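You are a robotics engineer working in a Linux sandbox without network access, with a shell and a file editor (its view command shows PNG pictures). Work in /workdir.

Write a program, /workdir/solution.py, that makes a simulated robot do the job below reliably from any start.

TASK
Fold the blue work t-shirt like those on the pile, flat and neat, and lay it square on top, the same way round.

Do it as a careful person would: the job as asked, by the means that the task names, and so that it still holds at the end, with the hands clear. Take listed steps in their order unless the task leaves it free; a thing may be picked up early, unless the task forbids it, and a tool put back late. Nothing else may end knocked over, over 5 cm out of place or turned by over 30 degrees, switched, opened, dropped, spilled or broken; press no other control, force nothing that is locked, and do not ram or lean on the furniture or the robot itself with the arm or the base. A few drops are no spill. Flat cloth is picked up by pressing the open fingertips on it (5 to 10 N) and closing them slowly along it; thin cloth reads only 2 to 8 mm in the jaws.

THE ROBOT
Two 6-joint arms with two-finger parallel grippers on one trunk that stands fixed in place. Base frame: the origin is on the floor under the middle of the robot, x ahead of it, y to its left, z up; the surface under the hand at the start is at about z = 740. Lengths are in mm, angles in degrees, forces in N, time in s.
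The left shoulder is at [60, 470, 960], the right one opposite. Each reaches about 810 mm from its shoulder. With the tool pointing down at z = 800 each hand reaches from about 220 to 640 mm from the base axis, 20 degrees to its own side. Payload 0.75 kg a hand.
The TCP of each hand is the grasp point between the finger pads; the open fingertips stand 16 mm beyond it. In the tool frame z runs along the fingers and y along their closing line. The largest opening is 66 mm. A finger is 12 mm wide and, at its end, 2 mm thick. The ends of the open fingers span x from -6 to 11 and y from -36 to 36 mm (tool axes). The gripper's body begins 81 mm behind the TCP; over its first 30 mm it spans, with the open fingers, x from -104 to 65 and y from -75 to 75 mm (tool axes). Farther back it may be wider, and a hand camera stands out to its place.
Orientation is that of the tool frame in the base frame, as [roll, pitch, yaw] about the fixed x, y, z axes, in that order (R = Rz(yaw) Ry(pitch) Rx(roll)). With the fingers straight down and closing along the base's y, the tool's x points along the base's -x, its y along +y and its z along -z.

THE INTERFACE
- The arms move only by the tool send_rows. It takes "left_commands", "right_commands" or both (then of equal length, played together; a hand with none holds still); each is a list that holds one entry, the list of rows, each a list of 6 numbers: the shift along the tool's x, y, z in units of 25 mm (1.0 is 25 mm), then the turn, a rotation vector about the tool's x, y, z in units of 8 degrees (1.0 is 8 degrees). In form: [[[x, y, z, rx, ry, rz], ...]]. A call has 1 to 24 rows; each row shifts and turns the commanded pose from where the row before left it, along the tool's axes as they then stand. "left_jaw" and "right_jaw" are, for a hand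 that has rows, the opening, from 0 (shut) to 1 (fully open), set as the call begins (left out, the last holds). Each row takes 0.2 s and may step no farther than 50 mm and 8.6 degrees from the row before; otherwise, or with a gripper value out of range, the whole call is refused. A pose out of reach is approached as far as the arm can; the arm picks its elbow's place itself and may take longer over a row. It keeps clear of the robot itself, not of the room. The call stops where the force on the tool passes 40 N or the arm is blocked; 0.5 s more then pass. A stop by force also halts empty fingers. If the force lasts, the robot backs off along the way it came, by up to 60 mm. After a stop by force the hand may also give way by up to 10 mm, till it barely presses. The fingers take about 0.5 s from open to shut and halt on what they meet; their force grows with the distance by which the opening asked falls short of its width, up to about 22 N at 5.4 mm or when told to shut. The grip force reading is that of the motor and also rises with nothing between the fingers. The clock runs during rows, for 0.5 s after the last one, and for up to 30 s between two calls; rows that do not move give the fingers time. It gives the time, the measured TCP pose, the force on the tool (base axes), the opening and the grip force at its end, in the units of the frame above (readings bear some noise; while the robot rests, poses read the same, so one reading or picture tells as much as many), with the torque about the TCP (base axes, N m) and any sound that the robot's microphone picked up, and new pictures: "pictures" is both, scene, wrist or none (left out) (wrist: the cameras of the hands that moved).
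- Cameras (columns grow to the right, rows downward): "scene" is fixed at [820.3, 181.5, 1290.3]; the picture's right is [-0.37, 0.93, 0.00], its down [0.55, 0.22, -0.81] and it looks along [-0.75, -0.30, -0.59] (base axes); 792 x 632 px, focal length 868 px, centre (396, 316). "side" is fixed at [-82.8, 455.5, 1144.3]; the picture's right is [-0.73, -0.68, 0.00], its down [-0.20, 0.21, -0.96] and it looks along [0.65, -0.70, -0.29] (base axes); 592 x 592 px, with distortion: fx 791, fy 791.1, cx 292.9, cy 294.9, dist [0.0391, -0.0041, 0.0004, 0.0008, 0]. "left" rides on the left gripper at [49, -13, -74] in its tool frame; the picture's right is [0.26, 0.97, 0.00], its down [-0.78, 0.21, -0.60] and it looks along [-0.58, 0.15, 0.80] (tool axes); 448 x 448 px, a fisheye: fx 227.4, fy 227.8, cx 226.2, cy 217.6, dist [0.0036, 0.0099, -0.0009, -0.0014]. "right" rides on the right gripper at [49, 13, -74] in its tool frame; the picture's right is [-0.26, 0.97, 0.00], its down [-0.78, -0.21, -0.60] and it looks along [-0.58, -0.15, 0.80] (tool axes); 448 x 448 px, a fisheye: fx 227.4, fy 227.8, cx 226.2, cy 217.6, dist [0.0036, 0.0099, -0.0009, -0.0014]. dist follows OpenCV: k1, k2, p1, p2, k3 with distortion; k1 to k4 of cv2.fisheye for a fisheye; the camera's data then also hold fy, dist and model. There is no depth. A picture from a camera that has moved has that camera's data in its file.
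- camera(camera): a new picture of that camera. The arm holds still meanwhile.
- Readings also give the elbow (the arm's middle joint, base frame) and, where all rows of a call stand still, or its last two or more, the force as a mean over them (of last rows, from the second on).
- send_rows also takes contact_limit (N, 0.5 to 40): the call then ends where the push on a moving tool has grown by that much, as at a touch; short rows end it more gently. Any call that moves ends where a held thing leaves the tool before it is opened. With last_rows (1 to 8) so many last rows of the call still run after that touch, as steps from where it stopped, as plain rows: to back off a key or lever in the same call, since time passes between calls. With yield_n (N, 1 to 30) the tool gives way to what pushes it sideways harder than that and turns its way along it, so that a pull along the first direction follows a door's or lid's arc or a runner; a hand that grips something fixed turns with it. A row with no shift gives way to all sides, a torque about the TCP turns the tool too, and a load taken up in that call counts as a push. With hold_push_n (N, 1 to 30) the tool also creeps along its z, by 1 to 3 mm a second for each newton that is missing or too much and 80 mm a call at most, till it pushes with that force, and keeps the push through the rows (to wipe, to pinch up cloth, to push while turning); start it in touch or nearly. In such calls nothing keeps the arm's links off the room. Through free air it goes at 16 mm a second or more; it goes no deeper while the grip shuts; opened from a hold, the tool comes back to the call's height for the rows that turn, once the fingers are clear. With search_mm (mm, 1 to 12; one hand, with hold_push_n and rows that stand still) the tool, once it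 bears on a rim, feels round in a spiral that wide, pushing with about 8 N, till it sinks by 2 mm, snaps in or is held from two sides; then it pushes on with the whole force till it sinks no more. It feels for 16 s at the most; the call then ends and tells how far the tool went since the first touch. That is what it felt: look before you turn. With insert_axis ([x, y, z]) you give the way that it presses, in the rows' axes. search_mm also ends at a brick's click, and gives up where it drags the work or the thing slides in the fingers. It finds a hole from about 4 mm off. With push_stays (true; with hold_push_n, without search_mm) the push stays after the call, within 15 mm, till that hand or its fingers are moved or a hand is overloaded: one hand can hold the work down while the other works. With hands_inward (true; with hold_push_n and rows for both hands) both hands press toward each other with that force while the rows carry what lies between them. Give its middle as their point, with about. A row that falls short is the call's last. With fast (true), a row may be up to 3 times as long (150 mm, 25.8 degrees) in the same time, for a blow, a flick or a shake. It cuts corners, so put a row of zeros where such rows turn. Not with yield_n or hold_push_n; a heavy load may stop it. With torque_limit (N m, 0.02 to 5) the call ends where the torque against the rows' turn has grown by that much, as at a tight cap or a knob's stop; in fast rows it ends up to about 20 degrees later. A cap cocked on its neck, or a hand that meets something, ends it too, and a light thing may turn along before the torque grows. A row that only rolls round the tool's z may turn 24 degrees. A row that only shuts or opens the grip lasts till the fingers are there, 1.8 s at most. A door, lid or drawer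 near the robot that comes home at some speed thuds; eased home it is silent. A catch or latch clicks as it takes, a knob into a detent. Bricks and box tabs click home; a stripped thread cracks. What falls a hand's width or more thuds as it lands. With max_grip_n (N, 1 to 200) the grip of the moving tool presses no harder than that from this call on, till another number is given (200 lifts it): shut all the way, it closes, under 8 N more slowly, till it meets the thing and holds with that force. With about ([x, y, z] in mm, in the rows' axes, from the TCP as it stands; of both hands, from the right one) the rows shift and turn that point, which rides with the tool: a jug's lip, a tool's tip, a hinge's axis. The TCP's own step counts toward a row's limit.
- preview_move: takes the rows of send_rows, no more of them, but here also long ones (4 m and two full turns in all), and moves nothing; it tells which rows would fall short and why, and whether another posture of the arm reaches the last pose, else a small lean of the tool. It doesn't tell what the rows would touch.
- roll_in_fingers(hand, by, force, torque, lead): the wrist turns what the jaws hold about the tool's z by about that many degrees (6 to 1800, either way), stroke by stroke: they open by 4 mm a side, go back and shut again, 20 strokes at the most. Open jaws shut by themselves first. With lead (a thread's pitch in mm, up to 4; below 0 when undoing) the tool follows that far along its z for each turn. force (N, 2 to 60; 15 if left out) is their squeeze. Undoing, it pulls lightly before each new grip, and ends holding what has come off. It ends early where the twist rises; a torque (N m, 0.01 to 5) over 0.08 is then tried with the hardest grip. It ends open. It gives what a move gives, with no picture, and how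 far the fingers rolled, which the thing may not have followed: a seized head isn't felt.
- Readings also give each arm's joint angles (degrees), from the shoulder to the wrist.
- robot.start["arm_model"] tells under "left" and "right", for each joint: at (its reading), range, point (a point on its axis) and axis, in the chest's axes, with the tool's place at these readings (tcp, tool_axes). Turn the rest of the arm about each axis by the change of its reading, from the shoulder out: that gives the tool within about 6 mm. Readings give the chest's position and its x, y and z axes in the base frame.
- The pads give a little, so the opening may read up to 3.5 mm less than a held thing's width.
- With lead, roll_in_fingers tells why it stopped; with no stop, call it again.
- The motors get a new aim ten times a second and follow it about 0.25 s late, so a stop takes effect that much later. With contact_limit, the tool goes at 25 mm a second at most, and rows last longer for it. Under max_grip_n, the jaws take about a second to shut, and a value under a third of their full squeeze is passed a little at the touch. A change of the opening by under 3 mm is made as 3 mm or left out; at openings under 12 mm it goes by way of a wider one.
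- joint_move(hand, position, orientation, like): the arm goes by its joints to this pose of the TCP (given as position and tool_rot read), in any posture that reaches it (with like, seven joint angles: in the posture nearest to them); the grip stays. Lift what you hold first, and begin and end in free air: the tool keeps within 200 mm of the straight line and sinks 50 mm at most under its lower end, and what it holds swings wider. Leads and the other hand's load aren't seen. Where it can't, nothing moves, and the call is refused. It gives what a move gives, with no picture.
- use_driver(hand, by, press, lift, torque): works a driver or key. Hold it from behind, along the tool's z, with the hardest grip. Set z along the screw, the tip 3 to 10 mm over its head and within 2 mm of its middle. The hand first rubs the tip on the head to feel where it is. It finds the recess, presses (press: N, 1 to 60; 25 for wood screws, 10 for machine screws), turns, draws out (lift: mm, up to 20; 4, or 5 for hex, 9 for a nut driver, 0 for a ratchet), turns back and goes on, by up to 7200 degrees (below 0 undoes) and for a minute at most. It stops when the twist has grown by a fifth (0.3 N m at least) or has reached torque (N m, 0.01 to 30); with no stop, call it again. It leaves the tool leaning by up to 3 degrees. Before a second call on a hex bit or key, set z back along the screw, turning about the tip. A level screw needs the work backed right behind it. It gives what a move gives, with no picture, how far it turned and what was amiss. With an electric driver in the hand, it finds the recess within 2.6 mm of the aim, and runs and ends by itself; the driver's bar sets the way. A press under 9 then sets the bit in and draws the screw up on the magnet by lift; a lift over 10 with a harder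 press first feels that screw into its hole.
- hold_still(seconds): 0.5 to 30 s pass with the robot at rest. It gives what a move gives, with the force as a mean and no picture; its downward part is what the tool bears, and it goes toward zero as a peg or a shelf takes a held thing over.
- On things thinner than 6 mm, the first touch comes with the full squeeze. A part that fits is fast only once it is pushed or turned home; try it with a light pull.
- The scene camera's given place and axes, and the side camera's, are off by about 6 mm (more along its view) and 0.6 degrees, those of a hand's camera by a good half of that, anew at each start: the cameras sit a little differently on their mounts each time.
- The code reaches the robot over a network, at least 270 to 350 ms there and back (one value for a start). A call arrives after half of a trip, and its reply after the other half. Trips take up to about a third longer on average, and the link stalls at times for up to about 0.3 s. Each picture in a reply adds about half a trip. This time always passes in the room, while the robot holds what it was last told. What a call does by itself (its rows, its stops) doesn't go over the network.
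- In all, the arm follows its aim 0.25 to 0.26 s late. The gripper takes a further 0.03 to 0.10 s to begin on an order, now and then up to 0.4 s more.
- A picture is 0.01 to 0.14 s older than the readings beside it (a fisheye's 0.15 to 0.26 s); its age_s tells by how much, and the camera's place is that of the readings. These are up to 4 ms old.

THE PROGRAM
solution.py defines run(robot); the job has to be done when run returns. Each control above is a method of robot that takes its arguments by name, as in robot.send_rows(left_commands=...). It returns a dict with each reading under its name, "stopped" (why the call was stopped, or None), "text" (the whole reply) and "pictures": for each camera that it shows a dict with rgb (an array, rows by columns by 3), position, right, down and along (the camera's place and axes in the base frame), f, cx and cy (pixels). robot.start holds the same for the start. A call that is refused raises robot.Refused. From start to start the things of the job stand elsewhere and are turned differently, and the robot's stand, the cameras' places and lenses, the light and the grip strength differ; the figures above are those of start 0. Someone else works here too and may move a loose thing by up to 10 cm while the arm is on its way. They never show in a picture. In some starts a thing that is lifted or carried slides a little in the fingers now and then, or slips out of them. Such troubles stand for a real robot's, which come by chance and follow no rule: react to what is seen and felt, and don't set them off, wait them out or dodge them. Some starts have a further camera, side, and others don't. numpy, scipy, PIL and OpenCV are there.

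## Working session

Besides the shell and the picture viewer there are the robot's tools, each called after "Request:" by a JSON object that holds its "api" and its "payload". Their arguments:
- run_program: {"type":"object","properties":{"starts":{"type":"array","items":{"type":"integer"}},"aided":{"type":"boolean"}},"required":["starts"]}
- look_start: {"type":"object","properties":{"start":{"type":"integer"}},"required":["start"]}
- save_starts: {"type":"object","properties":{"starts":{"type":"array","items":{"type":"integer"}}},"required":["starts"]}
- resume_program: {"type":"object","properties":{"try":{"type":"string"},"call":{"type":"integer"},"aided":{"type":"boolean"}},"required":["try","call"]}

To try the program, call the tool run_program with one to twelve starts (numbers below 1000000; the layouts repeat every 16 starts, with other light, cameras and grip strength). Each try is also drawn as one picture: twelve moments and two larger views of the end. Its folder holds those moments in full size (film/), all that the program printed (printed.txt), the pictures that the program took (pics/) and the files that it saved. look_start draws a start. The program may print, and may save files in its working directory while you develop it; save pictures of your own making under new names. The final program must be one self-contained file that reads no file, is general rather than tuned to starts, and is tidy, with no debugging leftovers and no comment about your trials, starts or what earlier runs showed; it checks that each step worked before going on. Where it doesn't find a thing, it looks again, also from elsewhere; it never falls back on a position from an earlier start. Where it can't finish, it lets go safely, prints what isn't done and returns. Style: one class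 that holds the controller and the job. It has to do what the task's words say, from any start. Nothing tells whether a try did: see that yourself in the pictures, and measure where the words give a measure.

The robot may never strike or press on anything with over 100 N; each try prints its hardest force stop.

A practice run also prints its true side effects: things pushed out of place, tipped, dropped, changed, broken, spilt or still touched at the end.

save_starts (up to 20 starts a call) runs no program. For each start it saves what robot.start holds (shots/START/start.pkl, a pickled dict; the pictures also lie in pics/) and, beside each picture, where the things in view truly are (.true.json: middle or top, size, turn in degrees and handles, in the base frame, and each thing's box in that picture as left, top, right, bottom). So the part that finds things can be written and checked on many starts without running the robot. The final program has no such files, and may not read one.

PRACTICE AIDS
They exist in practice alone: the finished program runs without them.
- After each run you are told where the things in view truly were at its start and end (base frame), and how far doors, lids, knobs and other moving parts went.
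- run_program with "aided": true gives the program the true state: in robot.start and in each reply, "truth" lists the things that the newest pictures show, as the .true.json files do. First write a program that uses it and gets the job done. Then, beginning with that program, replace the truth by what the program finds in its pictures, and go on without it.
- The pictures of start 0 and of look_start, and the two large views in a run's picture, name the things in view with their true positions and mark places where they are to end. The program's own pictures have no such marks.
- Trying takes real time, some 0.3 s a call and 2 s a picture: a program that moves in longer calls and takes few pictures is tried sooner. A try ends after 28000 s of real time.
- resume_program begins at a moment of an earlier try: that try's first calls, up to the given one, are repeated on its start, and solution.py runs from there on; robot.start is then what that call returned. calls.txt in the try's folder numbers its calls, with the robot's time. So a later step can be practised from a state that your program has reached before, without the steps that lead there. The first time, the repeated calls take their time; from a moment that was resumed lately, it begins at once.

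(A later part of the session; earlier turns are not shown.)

View /workdir/tmp/o.jpg

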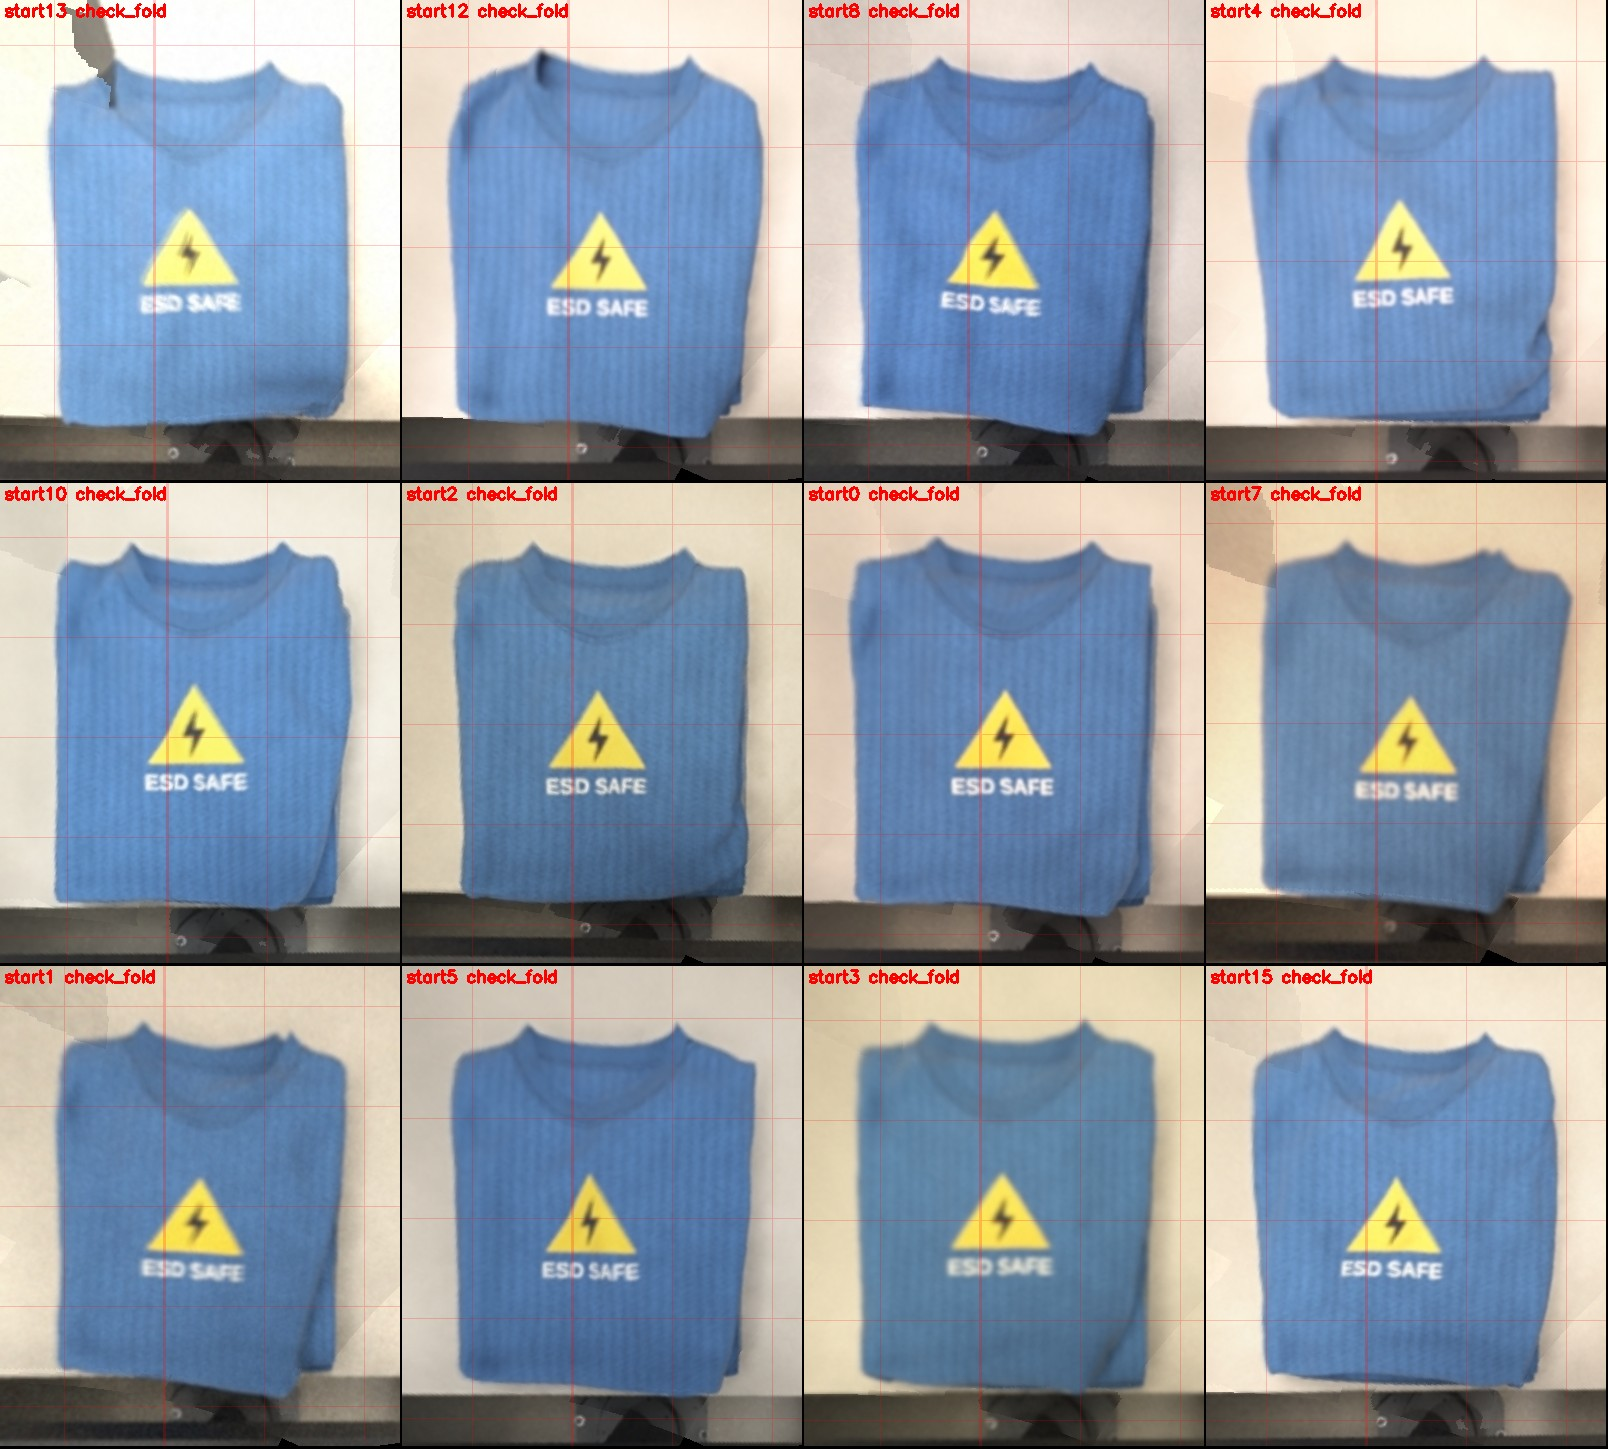

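```bash
cd /workdir && cat dev/core.py
```

```text
from types import SimpleNamespace

import cv2
import numpy as np
from scipy import ndimage
from scipy.spatial import cKDTree
from scipy.spatial.transform import Rotation, Slerp

HANDS = ("left", "right")
SIDE = {"left": 1.0, "right": -1.0}
UP = np.array([0.0, 0.0, 1.0])
TABLE = 740.0
CLOTH = TABLE + 2.0
TIP = np.array([2.5, 0.0, 16.0])
UPPER_ARM, FOREARM, HAND = 305.9, 300.0, 199.7
REACH = 586.0
GRIP = 25.0
FRONT = 262.0
THINNEST = 1.3
BEND = 0.25
FRICTION_RADIUS = 125.0
CELL = 2.5
GRID = np.stack(np.meshgrid(np.arange(170, 930, CELL), np.arange(-900, 640, CELL), indexing="ij"), -1)


def unit(v):
    v = np.asarray(v, float)
    return v / (np.linalg.norm(v, axis=-1, keepdims=True) + 1e-12)


def turn(axis, degrees):
    return Rotation.from_rotvec(np.asarray(axis, float) * np.radians(degrees)).as_matrix()


def bearing(v):
    return float(np.degrees(np.arctan2(v[1], v[0])))


def heading(degrees):
    return np.array([np.cos(np.radians(degrees)), np.sin(np.radians(degrees))])


def lifted(xy, z):
    return np.array([xy[0], xy[1], z], float)


def tool_axes(yaw=0.0, lean=0.0, toward=0.0):
    """Fingers down, turned by yaw, then leant so that they point toward the given bearing."""
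    return turn(lifted(heading(toward - 90), 0), lean) @ turn(UP, yaw) @ np.diag([-1.0, 1.0, -1.0])


class Unfinished(Exception):
    """A step of the job can't be done."""


class Missed(Unfinished):
    """The shirt wasn't caught, but still lies so that the step can begin anew."""


class ShirtFolder:
    def __init__(self, robot):
        self.robot = robot
        self.reading = robot.start
        self.shoulder = {h: np.array([60.0, 470.0 * SIDE[h], 960.0]) for h in HANDS}
        self.joint_error = {h: np.zeros(6) for h in HANDS}
        self.mount_error = {c: np.zeros(6) for c in (*HANDS, "scene", "side")}
        self.aim = {h: self.read_pose(h) for h in HANDS}
        self.goal = {h: self.tip_pose(h) for h in HANDS}
        self.level = {h: 0.0 for h in HANDS}
        self.adrift = set()
        self.pile = self.topmost = self.home = None

    # ---- kinematics

    def read_pose(self, hand):
        axes = Rotation.from_euler("xyz", self.reading[hand + "_tool_rot"], degrees=True).as_matrix()
        return np.array(self.reading[hand + "_position"], float), axes

    def joint_lines(self, hand, tcp, axes):
        """Direction of, and a point on, each joint's axis for this tool pose (elbow up)."""
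        shoulder = self.shoulder[hand]
        wrist = tcp - HAND * axes[:, 2]
        span = min(np.linalg.norm(wrist - shoulder), UPPER_ARM + FOREARM - 0.1)
        out = unit(wrist - shoulder)
        across = unit(np.cross(UP, out))
        along = (span ** 2 + UPPER_ARM ** 2 - FOREARM ** 2) / (2 * span)
        elbow = shoulder + along * out + np.sqrt(UPPER_ARM ** 2 - along ** 2) * np.cross(out, across)
        forearm = unit(wrist - elbow)
        return [(UP, shoulder), (across, shoulder), (across, elbow), (forearm, wrist),
                (unit(np.cross(forearm, axes[:, 2])), wrist), (axes[:, 2], wrist)]

    @staticmethod
    def displaced(lines, errors, position, axes):
        for (axis, point), error in zip(lines[::-1], errors[::-1]):
            rotation = turn(axis, error)
            position, axes = point + rotation @ (position - point), rotation @ axes
        return position, axes

    def true_tip(self, hand, tcp, axes):
        return self.displaced(self.joint_lines(hand, tcp, axes), self.joint_error[hand], tcp + axes @ TIP, axes)

    def tip_pose(self, hand):
        return self.true_tip(hand, *self.read_pose(hand))

    def motor_pose(self, hand, tip, axes):
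        """The pose to command so that the fingertips truly come to this one."""
        tcp, rot = tip - axes @ TIP, axes
        for _ in range(3):
            rot = axes @ self.true_tip(hand, tcp, rot)[1].T @ rot
            tcp = tcp + tip - self.true_tip(hand, tcp, rot)[0]
        return tcp, rot

    def limits(self, hand, tcp, axes):
        """By how much a commanded pose overstretches the arm, and by how much it leaves the wrist too straight."""
        lines = self.joint_lines(hand, tcp, axes)
        across, elbow, forearm, wrist = lines[1][0], lines[2][1], *lines[3]
        rise = np.degrees(np.arcsin((elbow[2] - self.shoulder[hand][2]) / UPPER_ARM))
        bend = np.degrees(np.arctan2(np.cross(forearm, axes[:, 2]) @ across, forearm @ axes[:, 2]))
        stretch = np.linalg.norm(wrist - self.shoulder[hand]) - REACH
        return max(stretch, 3 * (11.5 - rise), 2 * (bend - 118)), 12 - bend

    def reachable(self, hand, tip, axes):
        return max(self.limits(hand, *self.motor_pose(hand, tip, axes))) <= 0

    def within_reach(self, hand, tip, axes):
        """The command for this pose, with the tool leant, and at last drawn in, as far as the arm needs."""
        out = unit((tip - self.shoulder[hand]) * [1, 1, 0])
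        outward, inward = turn(np.cross(out, UP), 0.5), turn(np.cross(out, UP), -0.5)
        for _ in range(3):
            tcp, rot = self.motor_pose(hand, tip, axes)
            point = tcp + rot @ TIP
            for tries in range(400):
                stretch, straight = self.limits(hand, point - rot @ TIP, rot)
                if stretch <= 0 and straight <= 0:
                    break
                if stretch > 0 and straight > -1:
                    point = point - 2 * unit(point - self.shoulder[hand])
                else:
                    rot = (outward if stretch > 0 else inward) @ rot
            if tries < 3:
                break
            axes = self.true_tip(hand, point - rot @ TIP, rot)[1]
        return point - rot @ TIP, rot

    def pitched(self, hand, tip, axes, line, steepest=75):
        """This pose with the tool tilted no more than the arm's reach asks for, if it can about the level line of this bearing."""
        out = unit((tip - self.shoulder[hand])[:2])
        square = heading(line + 90) * np.sign(heading(line + 90) @ out)
        options = []
        for share in np.linspace(0, 1, 5):
            hinge = lifted(heading(bearing(square + share * (out - square)) - 90), 0)
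            for pitch in np.arange(0, steepest + share * (84 - steepest) + 1, 3):
                pose = tip, turn(hinge, pitch) @ axes
                stretch, straight = self.limits(hand, *self.motor_pose(hand, *pose))
                options.append((max(stretch + 8, straight), len(options), pose))
                if options[-1][0] < 0:
                    return pose
        return min(options)[2]

    def pinch_pose(self, hand, xy, yaw, height, least_lean):
        """Fingertips level on this point, leaning as nearly toward the given bearing as the arm's reach allows."""
        radial = bearing(lifted(xy, 0) - self.shoulder[hand])
        tip, yaw = lifted(xy, height - 14), min(yaw, radial + 155)
        for share in np.linspace(0, 1, 9):
            toward = yaw + share * (radial - yaw)
            for lean in (*np.arange(least_lean, 28 + 20 * share, 2.0), *np.arange(least_lean - 2, -1, -2.0)):
                axes = tool_axes(toward, lean, toward)
                if self.reachable(hand, tip, axes) and self.reachable(hand, tip + 50 * UP, axes):
                    return lifted(xy, height), axes
        return None

    # ---- motion

    def follow(self, paths, jaw=None, hold=0, pictures=None, **options):
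        """Plays true fingertip poses, one list a hand and all equally long, a row each."""
        aims = {h: [self.aim[h]] + [self.within_reach(h, *pose) for pose in path] for h, path in paths.items()}
        steps = {h: [self.aim[h]] for h in paths}
        for i in range(len(next(iter(paths.values())))):
            count = max(self.rows_needed(a[i], a[i + 1], 49.0) for a in aims.values())
            for hand, a in aims.items():
                steps[hand] += self.between(a[i], a[i + 1], count)
        rows = {hand: self.rows(poses) + [[0.0] * 6] * hold for hand, poses in steps.items()}
        for hand, poses in steps.items():
            self.aim[hand], self.goal[hand] = poses[-1], paths[hand][-1]
        total = len(next(iter(rows.values())))
        for first in range(0, total, 24):
            call = dict(options)
            for hand in paths:
                call[hand + "_commands"] = [rows[hand][first:first + 24]]
                if jaw is not None:
                    call[hand + "_jaw"] = jaw
            if pictures and first + 24 >= total:
                call["pictures"] = pictures
            self.reading = self.robot.send_rows(**call)
            if self.reading["stopped"] or "out of reach" in self.reading["text"]:
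                for hand in paths:
                    self.aim[hand], self.goal[hand] = self.read_pose(hand), self.tip_pose(hand)
                self.adrift |= set(paths)
                return False
        return True

    def is_clear(self, *legs):
        """Whether the arms can go through these poses without meeting each other or the trunk."""
        call = {hand + "_commands": [self.rows([self.aim[hand]] + [self.within_reach(hand, *leg[hand]) for leg in legs])]
                for hand in legs[0]}
        return "fall short" not in self.robot.preview_move(**call)["text"]

    @staticmethod
    def rows(poses):
        return [np.r_[r.T @ (q - p) / 25, Rotation.from_matrix(r.T @ s).as_rotvec(degrees=True) / 8].round(5).tolist()
                for (p, r), (q, s) in zip(poses, poses[1:])]

    @staticmethod
    def rows_needed(a, b, step, spin=8.4):
        angle = np.degrees(Rotation.from_matrix(a[1].T @ b[1]).magnitude())
        return max(1, int(np.ceil(max(np.linalg.norm(b[0] - a[0]) / step, angle / spin))))

    @staticmethod
    def between(a, b, count):
        shares = np.arange(1, count + 1) / count
        axes = Slerp([0, 1], Rotation.from_matrix([a[1], b[1]]))(shares).as_matrix()
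        return [(a[0] + (b[0] - a[0]) * s, r) for s, r in zip(shares, axes)]

    def move(self, *legs, step=42.0, **options):
        """Goes straight through the given poses; each leg is a dict from hand to pose."""
        paths = {hand: [] for hand in legs[0]}
        at = {hand: self.goal[hand] for hand in paths}
        for leg in legs:
            count = max(self.rows_needed(at[h], leg[h], step, 7.8) for h in paths)
            for hand in paths:
                paths[hand] += self.between(at[hand], leg[hand], count)
            at = leg
        return self.follow(paths, **options)

    def descend(self, poses, **options):
        """Comes down through free air, where a hand that was stopped earlier can tell its commanded pose anew."""
        if self.move(poses, **options) and self.adrift & set(poses):
            for hand in self.adrift & set(poses):
                tcp, axes = self.read_pose(hand)
                self.aim[hand] = tcp - 4 * UP, self.aim[hand][1]
            self.adrift -= set(poses)
            self.move(poses)

    def shifted(self, hands, shift):
        return {h: (self.goal[h][0] + shift, self.goal[h][1]) for h in hands}

    # ---- pictures

    @staticmethod
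    def rays(picture, pixels):
        a = (pixels[:, 0] - picture["cx"]) / picture["f"]
        b = (pixels[:, 1] - picture["cy"]) / picture.get("fy", picture["f"])
        k = picture.get("dist")
        if picture.get("model") == "fisheye":
            radius = np.hypot(a, b) + 1e-9
            angle = radius
            for _ in range(5):
                angle = radius / np.polyval([k[3], k[2], k[1], k[0], 1], angle ** 2)
            return np.stack([np.sin(angle) * a / radius, np.sin(angle) * b / radius, np.cos(angle)], 1)
        if k is not None and len(a):
            a, b = cv2.undistortPoints(np.stack([a, b], 1)[:, None], np.eye(3), np.array(k, float))[:, 0].T
        return unit(np.stack([a, b, np.ones_like(a)], 1))

    def views(self):
        """The pictures of the last reply, each with what is needed to place its camera."""
        found = []
        for name, picture in self.reading["pictures"].items():
            view = dict(name=name, picture=picture, play=np.zeros(6), origin=np.array(picture["position"], float),
                        axes=np.array([picture["right"], picture["down"], picture["along"]], float).T)
            view["colours"] = self.colours(picture)
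            if name in HANDS:
                view["lines"] = self.joint_lines(name, *self.read_pose(name))
            if view["colours"]:
                found.append(view)
        return found

    def camera_pose(self, view):
        error = self.mount_error[view["name"]]
        origin, axes = view["origin"] + view["axes"] @ error[:3], view["axes"] @ turn(error[3:], 1.0)
        if "lines" in view:
            return self.displaced(view["lines"], self.joint_error[view["name"]] + view["play"], origin, axes)
        return origin, axes

    def on_plane(self, view, rays, height=CLOTH):
        origin, axes = self.camera_pose(view)
        d = rays @ axes.T
        return origin[:2] + d[:, :2] * ((height - origin[2]) / np.minimum(d[:, 2], -1e-3))[:, None]

    def pixels(self, view, points):
        """Where points of the room lie in a hand camera's picture."""
        picture = view["picture"]
        origin, axes = self.camera_pose(view)
        x, y, z = np.moveaxis((points - origin) @ axes, -1, 0)
        radius = np.hypot(x, y) + 1e-9
        angle = np.arctan2(radius, z)
        scale = angle * np.polyval([*picture["dist"][::-1], 1], angle ** 2) / radius
        return picture["cx"] + picture["f"] * scale * x, picture["cy"] + picture["fy"] * scale * y

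    @staticmethod
    def colours(picture):
        """How much each pixel is cloth rather than table, and print rather than cloth; None if no cloth shows."""
        image = cv2.GaussianBlur(picture["rgb"].astype("f4"), (0, 0), 0.8)
        red, green, blue = image.transpose(2, 0, 1)
        total = red + green + blue + 30
        inside = np.zeros(red.shape, bool)
        inside[3:-3, 3:-3] = True
        if picture.get("model") == "fisheye":
            v, u = np.indices(red.shape)
            inside &= np.hypot(u - picture["cx"], v - picture["cy"]) < 238
        blueness, yellowness = blue - red, (red + green) / 2 - blue
        sure = (blueness / total > 0.12) & (blue > 70) & inside
        if sure.sum() < 200:
            return None
        cloth = np.median(image[sure], 0)
        light = (blueness / total < 0.03) & (green > 1.15 * cloth[1]) & inside
        if light.sum() < 200:
            return None
        table = np.median(image[light], 0)
        shirt = (blueness / total > 0.09) & (blue > 0.4 * cloth[2])
        tint = (green - blue) / total
        yellow = (tint > np.median(tint[light]) + 0.035) & (red > 110)
        labels = ndimage.label(yellow)[0]
        surrounded = ndimage.grey_closing(shirt, size=(61, 1)) | ndimage.grey_closing(shirt, size=(1, 61))
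        yellow &= (np.bincount(labels.ravel(), surrounded.ravel()) > 0.6 * np.bincount(labels.ravel()))[labels]
        low = (cloth[0] + cloth[1]) / 2 - cloth[2]
        high = np.median(yellowness[yellow & inside]) if (yellow & inside).sum() > 30 else np.inf
        vivid = ndimage.binary_dilation(-tint > 0.55 * np.median(-tint[sure]))
        return SimpleNamespace(
            cloth=(blueness - table[2] + table[0]) / (cloth[2] - cloth[0] - table[2] + table[0]), vivid=vivid,
            print=(yellowness - low) / (high - low) * ndimage.binary_dilation(yellow, iterations=2),
            blue=shirt, table=(green > 0.72 * table[1]) & (blueness / total < 0.04) & ~yellow,
            dark=(blue < 0.6 * cloth[2]) & (red < 0.45 * table[0]) & (blueness / total < 0.09), inside=inside)

    @staticmethod
    def edges(colours):
        """Sub-pixel points on the cloth's outline (kind 0) and the print's (kind 1), with outward normals."""

        def at(field, points):
            return ndimage.map_coordinates(field.astype("f4"), points.T[::-1], order=1, mode="nearest")

        found = [(np.zeros(0), np.zeros((0, 2)), np.zeros((0, 2)))]
        for kind, field in enumerate((colours.cloth, colours.print)):
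            contours = cv2.findContours((field > 0.5).astype("u1"), cv2.RETR_EXTERNAL, cv2.CHAIN_APPROX_NONE)[0]
            contours = [c[:, 0] for c in contours if len(c) > 40]
            if not contours:
                continue
            points = np.vstack(contours)[::3].astype(float)
            dv, du = np.gradient(cv2.GaussianBlur(field, (0, 0), 1.5))
            normals = -unit(np.stack([at(du, points), at(dv, points)], 1))
            profile = np.stack([at(field, points + normals * s) for s in np.arange(-4, 4.1, 0.5)], 1)
            high, low = profile[:, :2].mean(1, keepdims=True), profile[:, -2:].mean(1, keepdims=True)
            points += normals * (np.clip((profile - low) / (high - low + 1e-6), 0, 1).sum(1, keepdims=True) / 2 - 4.25)
            outer, inner = points + 4 * normals, points - 4 * normals
            good = at(colours.inside, outer) * at(colours.inside, inner) > 0.99
            good &= (at(colours.blue, outer) if kind else at(colours.table, outer) * at(colours.blue, inner)) > 0.9
            found.append((np.full(good.sum(), kind), points[good], normals[good]))
        return tuple(np.concatenate(part) for part in zip(*found))

    def calibrate(self, views, wanted):
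        """Fits the joints' zero errors and the cameras' mounts so that all views show the shirt in one place."""
        used = []
        for view in views:
            kind, pixels, normals = self.edges(view["colours"])
            rays = self.rays(view["picture"], pixels)
            xy = self.on_plane(view, rays)
            keep = (rays @ view["axes"][2] < -0.35) & wanted(xy)
            if keep.sum() > 15:
                pixels, normals = pixels[keep], normals[keep]
                steps = (0, normals[:, ::-1] * [1, -1], normals)
                used.append((view, kind[keep], [self.rays(view["picture"], pixels + s) for s in steps]))
        unknowns = [(self.joint_error[h], i, s) for h in HANDS for i, s in enumerate((0.8, 0.6, 0.7, 3, 3, 3))]
        for name, error in self.mount_error.items():
            spread = (2, 2, 2, 0.25, 0.25, 0.25) if name in HANDS else (3.5, 3.5, 6, 0.35, 0.35, 0.35)
            unknowns += [(error, i, s) for i, s in enumerate(spread)]
        unknowns += [(v["play"], i, 0.25) for v, _, _ in used if "lines" in v for i in (3, 4, 5)]
        firmness = np.array([s for _, _, s in unknowns], float) ** -2
        for gate in (60, 45, 30, 20, 12, 8, 6, 5):
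            seen = []
            for view, kind, (rays, along, outward) in used:
                xy = self.on_plane(view, rays)
                normals = unit(self.on_plane(view, along) - xy)[:, ::-1] * [1, -1]
                pixel = np.sum(normals * (self.on_plane(view, outward) - xy), 1)
                normals *= np.sign(pixel)[:, None]
                slope = np.zeros((len(xy), 2, len(unknowns)))
                own = (self.joint_error.get(view["name"]), self.mount_error[view["name"]], view["play"])
                for k, (array, i, _) in enumerate(unknowns):
                    if any(array is a for a in own):
                        array[i] += 1e-3
                        slope[:, :, k] = (self.on_plane(view, rays) - xy) / 1e-3
                        array[i] -= 1e-3
                keys = np.c_[xy, normals * gate * 1.2, kind * 1000]
                seen.append((xy, normals, 0.5 + 0.3 * pixel ** 2, slope, keys, cKDTree(keys)))
            matrix, push = np.diag(firmness), -firmness * [a[i] for a, i, _ in unknowns]
            gaps = []
            for first in seen:
                for second in seen:
                    if first is second:
                        continue
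                    distance, j = second[5].query(first[4], distance_upper_bound=gate + 3)
                    i = np.flatnonzero(np.isfinite(distance))
                    j = j[i]
                    gap = np.sum((first[0][i] - second[0][j]) * second[1][j], 1)
                    rows = np.einsum("na,nak->nk", second[1][j], first[3][i] - second[3][j])
                    noise = first[2][i] + second[2][j]
                    weight = 1 / (noise * (1 + gap ** 2 / (noise + (gate / 4) ** 2)) * 3 * len(seen))
                    matrix += (rows.T * weight) @ rows
                    push -= (rows.T * weight) @ gap
                    gaps.append(gap)
            for (array, i, _), change in zip(unknowns, np.linalg.solve(matrix, push)):
                array[i] += change
        self.goal = {h: self.true_tip(h, *self.aim[h]) for h in HANDS}
        gaps = np.concatenate(gaps)
        return len(gaps), np.median(np.abs(gaps))
```

```bash
cd /workdir && cat dev/see.py dev/devx.py dev/e17.py dev/e18.py dev/build.sh; cat /tmp/f.py; cat dev/tab3.py
```

```text
    # ---- finding the shirts

    def prints_in(self, view):
        """The ray through the middle of each whole chest print in a picture."""
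        colours = view["colours"]
        labels = ndimage.label(ndimage.binary_fill_holes(ndimage.binary_closing(colours.print > 0.5)))[0]
        found = []
        for label in np.flatnonzero(np.bincount(labels.ravel())[1:] > 40) + 1:
            blob = labels == label
            ring = ndimage.binary_dilation(blob, iterations=4) & ~ndimage.binary_dilation(blob)
            rays = self.rays(view["picture"], np.argwhere(blob)[:, ::-1].astype(float))
            hull = cv2.moments(cv2.convexHull(self.on_plane(view, rays).astype("f4")))
            if colours.inside[ring].all() and colours.dark[ring].mean() < 0.02 and 1500 < hull["m00"] < 7500:
                middle = lifted(np.array([hull["m10"], hull["m01"]]) / hull["m00"], CLOTH)
                found.append(unit(middle - self.camera_pose(view)[0]))
        return found

    def prints(self, views, height, doubt):
        """The places of the chest prints, whose height is known to within the given doubt."""
        groups = []
        for view in (v for v in views if v["name"] in HANDS):
            origin = self.camera_pose(view)[0]
            for ray in (r for r in self.prints_in(view) if r[2] < -0.5):
                spot = origin + ray * (height - origin[2]) / ray[2]
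                group = next((g for g in groups if np.linalg.norm(g[0][2] - spot) < 150), None)
                if group is None:
                    groups.append(group := [])
                group.append((origin, ray, spot))
        places = []
        for group in groups:
            matrix, push = np.outer(UP, UP) * (2 / doubt) ** 2, height * UP * (2 / doubt) ** 2
            for origin, ray, _ in group:
                across = (np.eye(3) - np.outer(ray, ray)) * ray[2] ** 2
                matrix, push = matrix + across, push + across @ origin
            places.append(np.linalg.solve(matrix, push))
        return places

    def top_view(self, views, height):
        """The cloth and the prints on a grid at this height, each cell from the steepest clear views."""
        points = np.dstack([GRID, np.full(GRID.shape[:2], height)])
        total = np.zeros(points.shape)
        for view in (v for v in views if v["name"] in HANDS):
            colours = view["colours"]
            hidden = ndimage.binary_dilation(ndimage.binary_opening(colours.dark, iterations=2), iterations=3)
            layers = np.dstack([colours.cloth * colours.vivid * ~hidden, colours.print, colours.inside * np.where(hidden, 0.01, 1)])
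            u, v = self.pixels(view, points)
            layers = cv2.remap(layers.astype("f4"), u.astype("f4"), v.astype("f4"), cv2.INTER_LINEAR)
            weight = layers[..., 2] ** 4 * unit(self.camera_pose(view)[0] - points)[..., 2] ** 14
            total += np.dstack([layers[..., 0], layers[..., 1], np.ones_like(weight)]) * weight[..., None]
        return total[..., 0] / (total[..., 2] + 1e-60) > 0.5, total[..., 1] / (total[..., 2] + 1e-60) > 0.5

    def piece_at(self, views, place, radius, without=None):
        """The garment whose print is at this place: its axes, and its outline measured from the print."""
        cloth, yellow = self.top_view(views, (place[2] + max(CLOTH, place[2] - 16)) / 2)
        distance = np.linalg.norm(GRID - place[:2], axis=-1)
        yellow = ndimage.binary_fill_holes(yellow & (distance < 90))
        cloth = ndimage.binary_fill_holes(cloth | (distance < 90)) & (distance < radius)
        if without is not None:
            cloth &= ~self.covers(without, GRID, 8)
        labels = ndimage.label(ndimage.binary_opening(cloth, iterations=3))[0]
        mask = (labels == labels.flat[np.argmin(distance)]) & (labels > 0)
        mask = ndimage.binary_dilation(mask, iterations=3) & cloth
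        if yellow.sum() < 100 or mask.sum() * CELL ** 2 < 50000:
            return None
        rim = GRID[mask & ~ndimage.binary_erosion(mask)]

        def straightness(angle):
            spread = [rim @ heading(angle + quarter) for quarter in (0, 90)]
            counts = [np.bincount(((s - s.min()) * 2).astype(int)).astype(float) for s in spread]
            return sum(np.sum(ndimage.gaussian_filter1d(c, 5, mode="constant") ** 2) for c in counts)

        angle = max(np.arange(0, 90, 2.0), key=straightness)
        angle = max(angle + np.arange(-2, 2.1, 0.2), key=straightness)
        quarters = angle + np.arange(-180, 180, 90)
        chest = place[:2] - GRID[mask].mean(0)
        triangle = GRID[yellow] @ [1, 1j]
        points_to = np.angle(np.sum((triangle - triangle.mean()) ** 3))
        if np.linalg.norm(chest) > 80:
            angle = max(quarters, key=lambda a: chest @ heading(a))
        else:
            angle = max(quarters, key=lambda a: np.cos(points_to - 3 * np.radians(a)))
        tri = angle + (np.degrees(points_to) / 3 - angle + 60) % 120 - 60
        return self.measured(SimpleNamespace(mark=place[:2], top=place[2], tri=tri, area=GRID[mask]), angle)

    def measured(self, piece, angle):
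        piece.angle, piece.up, piece.right = angle, heading(angle), heading(angle - 90)
        piece.cells = (piece.area - piece.mark) @ np.array([piece.up, piece.right]).T
        middle = piece.cells[np.abs(piece.cells[:, 1]) < 120]
        piece.low, piece.high = self.extent(piece, 0, -100, 100)[0], np.percentile(middle[:, 0], 99.97) + 2
        piece.sides = self.extent(piece, 1, piece.low + 30, piece.high - 70)
        piece.length, piece.width = piece.high - piece.low, np.ptp(piece.sides)
        piece.middle = self.spot(piece, (piece.low + piece.high) / 2, piece.sides.mean())
        return piece

    def by_collar(self, piece):
        """The same garment with its axis taken from the print and, if that shows, from the middle of the collar."""
        piece = self.measured(piece, piece.tri)
        tips = []
        for side in (-1, 1):
            cells = piece.cells[np.abs(piece.cells[:, 1] - 75 * side) < 55]
            tips.append(cells[cells[:, 0] > cells[:, 0].max() - 4].mean(0))
        up, right = np.mean(tips, 0)
        self.note("collar", tips=tips, snap=False)
        if 130 < np.linalg.norm(tips[0] - tips[1]) < 175 and 175 < up < 225:
            return self.measured(piece, piece.angle - 0.6 * bearing((up, right)))
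        return piece

    def carried_with(self, pile, before, now):
        """The pile after a print that lies on it has gone from one pose to another."""
        change = now.tri - before.tri
        mark = now.mark + turn(UP, change)[:2, :2] @ (pile.mark - before.mark)
        angle = pile.angle + change
        pile = SimpleNamespace(**vars(pile) | dict(mark=mark, angle=angle, up=heading(angle), right=heading(angle - 90)))
        pile.middle = self.spot(pile, (pile.low + pile.high) / 2, pile.sides.mean())
        return pile

    @staticmethod
    def extent(piece, axis, low, high):
        """The outline's usual least and greatest value on one axis (0 up, 1 right), within a band on the other."""
        band = np.floor((piece.cells[:, 1 - axis] - low) / (2 * CELL)).astype(int)
        rows = [piece.cells[band == i, axis] for i in range(int((high - low) / (2 * CELL)))]
        ends = [(row.min() - CELL / 2, row.max() + CELL / 2) for row in rows if len(row)]
        return np.median(ends, 0) if ends else np.zeros(2)

    @staticmethod
    def spot(piece, up, right):
        return piece.mark + up * piece.up + right * piece.right

    @staticmethod
    def covers(piece, points, margin):
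        offset = points - piece.middle
        return ((np.abs(offset @ piece.up) < piece.length / 2 + margin)
                & (np.abs(offset @ piece.right) < piece.width / 2 + margin))


import pickle, time, traceback
np.set_printoptions(precision=1, suppress=True, linewidth=190)
LAYOUT={(392, 142, 976): 0, (282, 63, 1076): 1, (272, 99, 1072): 2, (332, 117, 991): 3, (380, 174, 985): 4, (287, 29, 1045): 5, (286, 34, 1048): 6, (344, 77, 1038): 7, (349, 229, 1038): 8, (330, 126, 1036): 9, (318, 154, 1026): 10, (340, 91, 975): 11, (325, 138, 1028): 12, (326, 262, 1072): 13, (332, 120, 1018): 14, (336, 105, 1024): 15}
class Counted:
    def __init__(s,r): s.r=r; s.n=0; s.start=r.start; s.Refused=r.Refused
    def __getattr__(s,k):
        f=getattr(s.r,k)
        def g(**a): s.n+=1; return f(**a)
        return g
class Dev(ShirtFolder):
    def __init__(s,robot):
        s.logf=open('log.txt','w'); s.recs=[]; s.truth={}; s.snaps=True; s.cams=set(robot.start['pictures'])|{'scene'}
        super().__init__(Counted(robot))
        p=np.array(robot.start['left_position']); s.lay=LAYOUT[min(LAYOUT,key=lambda k:np.linalg.norm(p-k))]
        s.note_truth()
    def say(s,*a): print(*a,file=s.logf,flush=True)
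    def note_truth(s,r=None):
        T=(r or s.reading).get('truth') or []; T=T['things'] if isinstance(T,dict) else T
        for t in T: s.truth['shirt' if 'work' in t['name'] else 'upper' if t['centre'][2]>760 else 'lower']={k:t[k] for k in t if k not in ('name','box')}|dict(t=s.reading['clock'])
    def stack_names(s): return '/'.join([f.name for f in traceback.extract_stack() if f.name in STEPS][-2:])
    def follow(s,paths,**k):
        ok=super().follow(paths,**k); r=s.reading; s.note_truth()
        extra=[l for l in r['text'].split('\n') if not l.startswith(('clock','left_','right_','chest','left joints allow','right joints allow','pictures','truth'))]
        if any(extra): s.say('   TEXT',' | '.join(extra)[:900])
        for h in paths:
            p,R=s.tip_pose(h); g,G=s.goal[h]
            s.say(f"{s.stack_names():24s} #{s.robot.n} t={r['clock']:.1f} {h[0]} tip={p} err={p-g} lean={np.degrees(np.arccos(-R[2,2])):.0f} F={np.array(r[h+'_wrist_force'])} w={r[h+'_gripper_width']} g={r[h+'_gripper_force']} q={np.array(r[h+'_joint angles']).round()[[1,3,4,5,6]]} {r['stopped'] or ''}")
        return ok
    def keep(s,tag,views,piece=None):
        out=[]
        for v in views:
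            o,A=s.camera_pose(v); c=dict(v['picture']); c.update(position=o,right=A[:,0],down=A[:,1],along=A[:,2]); out.append((v['name'],c))
        s.recs.append((tag,out,dict(s.truth,piece=piece and s.plain(piece)))); pickle.dump(s.recs,open('recs.pkl','wb'))
    @staticmethod
    def plain(p): return {k:np.round(v,2).tolist() for k,v in vars(p).items() if k not in ('cells','views','area')}
    def state(s,tag,**pieces):
        s.say('STATE',tag,repr(dict(call=s.robot.n,t=s.reading['clock'],joint_error={k:v.round(3).tolist() for k,v in s.joint_error.items()},mount_error={k:v.round(3).tolist() for k,v in s.mount_error.items()},level={h:float(v) for h,v in s.level.items()},pile=s.pile and s.plain(s.pile),lay=s.lay,aim={h:(s.aim[h][0].round(2).tolist(),s.aim[h][1].round(6).tolist()) for h in HANDS},pieces={k:s.plain(p) for k,p in pieces.items()})))
    def restore(s,S):
        mk=lambda d: SimpleNamespace(**{k:np.array(v) if isinstance(v,list) else v for k,v in d.items()})
        for k in ('joint_error','mount_error'): setattr(s,k,{h:np.array(v) for h,v in S[k].items()})
        s.level=S['level']; s.pile=mk(S['pile']); s.lay=S['lay']; s.robot.n=S['call']
        s.aim={h:(np.array(p),Rotation.from_matrix(R).as_matrix()) for h,(p,R) in S['aim'].items()}; s.goal={h:s.true_tip(h,*s.aim[h]) for h in HANDS}
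        return {k:mk(v) for k,v in S['pieces'].items()}
    def find(s,name,*a,**k):
        t=time.process_time(); p=super().find(name,*a,**k); tag=s.stack_names()+':'+name
        s.say(f"FOUND {tag} mark={p.mark} top={p.top:.1f} ang={p.angle:.1f} tri={p.tri:.1f} low={p.low:.0f} high={p.high:.0f} sides={p.sides} L={p.length:.0f} W={p.width:.0f} mid={p.middle} cpu={time.process_time()-t:.1f}")
        for k,v in s.truth.items(): s.say('TRUTH',k,v)
        s.keep(tag,p.views[-4:] if a[0] else p.views,p); s.state(tag,last=p); return p
    def calibrate(s,*a):
        r=super().calibrate(*a); s.say('cal',r,s.joint_error); return r
    def peek(s,tag,xy):
        V=s.look({'right':s.eye_pose('right',xy,40)}); s.keep('peek '+tag,V)
    def note(s,tag,snap=True,**k):
        s.say('NOTE',tag,k)
        if s.snaps and snap:
            for c in ('scene','side'):
                if c in s.cams:
                    r=s.robot.camera(camera=c); s.note_truth(r); s.recs.append(('snap '+s.stack_names()+' '+tag,[(c,r['pictures'][c])],dict(s.truth)))
            pickle.dump(s.recs,open('recs.pkl','wb'))
            for k,v in s.truth.items(): s.say('TRUTH',k,v)
STEPS=('survey','draw_within_reach','take_by_side','draw_aside','fold_across','fold_sides','pat_flat','check_fold','put_pile_back','let_go','push_pile','slide_pile','pinch','release','look')
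BASE=dict(plean=18,ff=6,fold=3,near_in=42,far_in=55,width=494,theta=119,R0=(205,278),drag=17,late=35,neck=125,neck_yaw=90,shift_x=10,shift_y=50,gain=18,line=-4,shoulder=95,taut=10,dup=0,dnear=19,dx=17,dz=3,twist=38,twist2=12,dip=15,pile_x=409,gap=184,end=(330,143),via=(20,-10),end_angle=96,spread=33,peek=False)
def run(robot):
    d=Dev(robot); d.V=dict(BASE)
    d.V.update({13:{},12:dict(dip=0),8:dict(twist=25),4:dict(dip=0,twist=25),10:dict(end=(283,145),end_angle=84,via=(20,0)),2:dict(dip=0,twist2=0),
      0:dict(dnear=25,twist2=5),7:dict(dip=15,dnear=25,twist=30,twist2=5,theta=116),1:dict(dip=15,theta=124),5:dict(dip=15,dnear=25,dz=-10),3:dict(dip=0,dz=-15,twist=30,twist2=5),15:dict(dip=15,end=(315,140),end_angle=104)}.get(d.lay,{})); d.say('V',d.V)
    d.work()
def run(robot):
    d=Dev(robot); d.V=dict(BASE)
    d.V.update({13:{},12:{},8:dict(dip=0),4:dict(dip=30),10:dict(spread=42),2:dict(spread=42,dip=0),
      0:dict(spread=25),7:dict(dx=5,twist=26),1:dict(dx=5,twist=26,dip=0),5:dict(dx=30,twist=50),3:dict(dz=-12),15:dict(dz=15)}.get(d.lay,{})); d.say('V',d.V)
    print(d.fold_onto_pile())
cd /workdir; cat dev/core.py dev/see.py dev/job.py dev/devx.py dev/$1.py > solution.py
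import sys; sys.path.insert(0,'/workdir/dev')
from show import *
runs=[sys.argv[1]+'_start%s'%k for k in sys.argv[3:]]
pieces(runs,[sys.argv[2]],4,half=(240,200),res=1.0)
import sys,re,ast,numpy as np
np.set_printoptions(precision=0,suppress=True,linewidth=200)
for run in sys.argv[2:]:
    L=[l.rstrip() for l in open(f'/workdir/runs/{sys.argv[1]}_start{run}/log.txt',errors='ignore')]
    print('==',run,[l[2:] for l in L if l.startswith('V ')][0][:0])
    last=max(i for i,l in enumerate(L) if l.startswith('FOUND'))
    for i,l in enumerate(L):
        if not l.startswith('FOUND'): continue
        T={x.split()[1]:ast.literal_eval(x[x.index('{'):]) for x in L[i+1:i+4] if x.startswith('TRUTH')}
        if l.startswith('FOUND fold_across') and 'shirt' in T:
            m=np.array([float(v) for v in re.search(r'mark=\[(.*?)\]',l).group(1).split()]); a=np.radians(float(re.search(r'tri=(\S+)',l).group(1)))
            R=np.array([[np.cos(a),np.sin(a)],[np.sin(a),-np.cos(a)]]); f=lambda p:R@(np.array(p[:2])-m)
            print('   H own(rel print)',*[f(p) for p in T['shirt']['own_corners']],'neck',f(T['shirt']['neck']),'top',T['shirt']['top_z'])
        if (l.startswith(('FOUND :unpatted','FOUND check_fold')) or i==last) and 'upper' in T and 'shirt' in T:
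            c=np.array(T['upper']['centre'][:2]); a=np.radians(T['upper']['yaw']+90); R=np.array([[np.cos(a),np.sin(a)],[np.sin(a),-np.cos(a)]])
            f=lambda p:R@(np.array(p[:2])-c)
            C=sorted((f(p) for p in T['shirt']['corners']),key=lambda q:np.arctan2(q[1],q[0]))
            print(f"  {l[6:16]:10s} BL TL TR BR",*C,'hem',*[f(p) for p in T['shirt']['own_corners'][:2]],'neck',f(T['shirt']['neck']),int(T['shirt']['top_z']),T['shirt'].get('size'),T['shirt'].get('yaw'))
```

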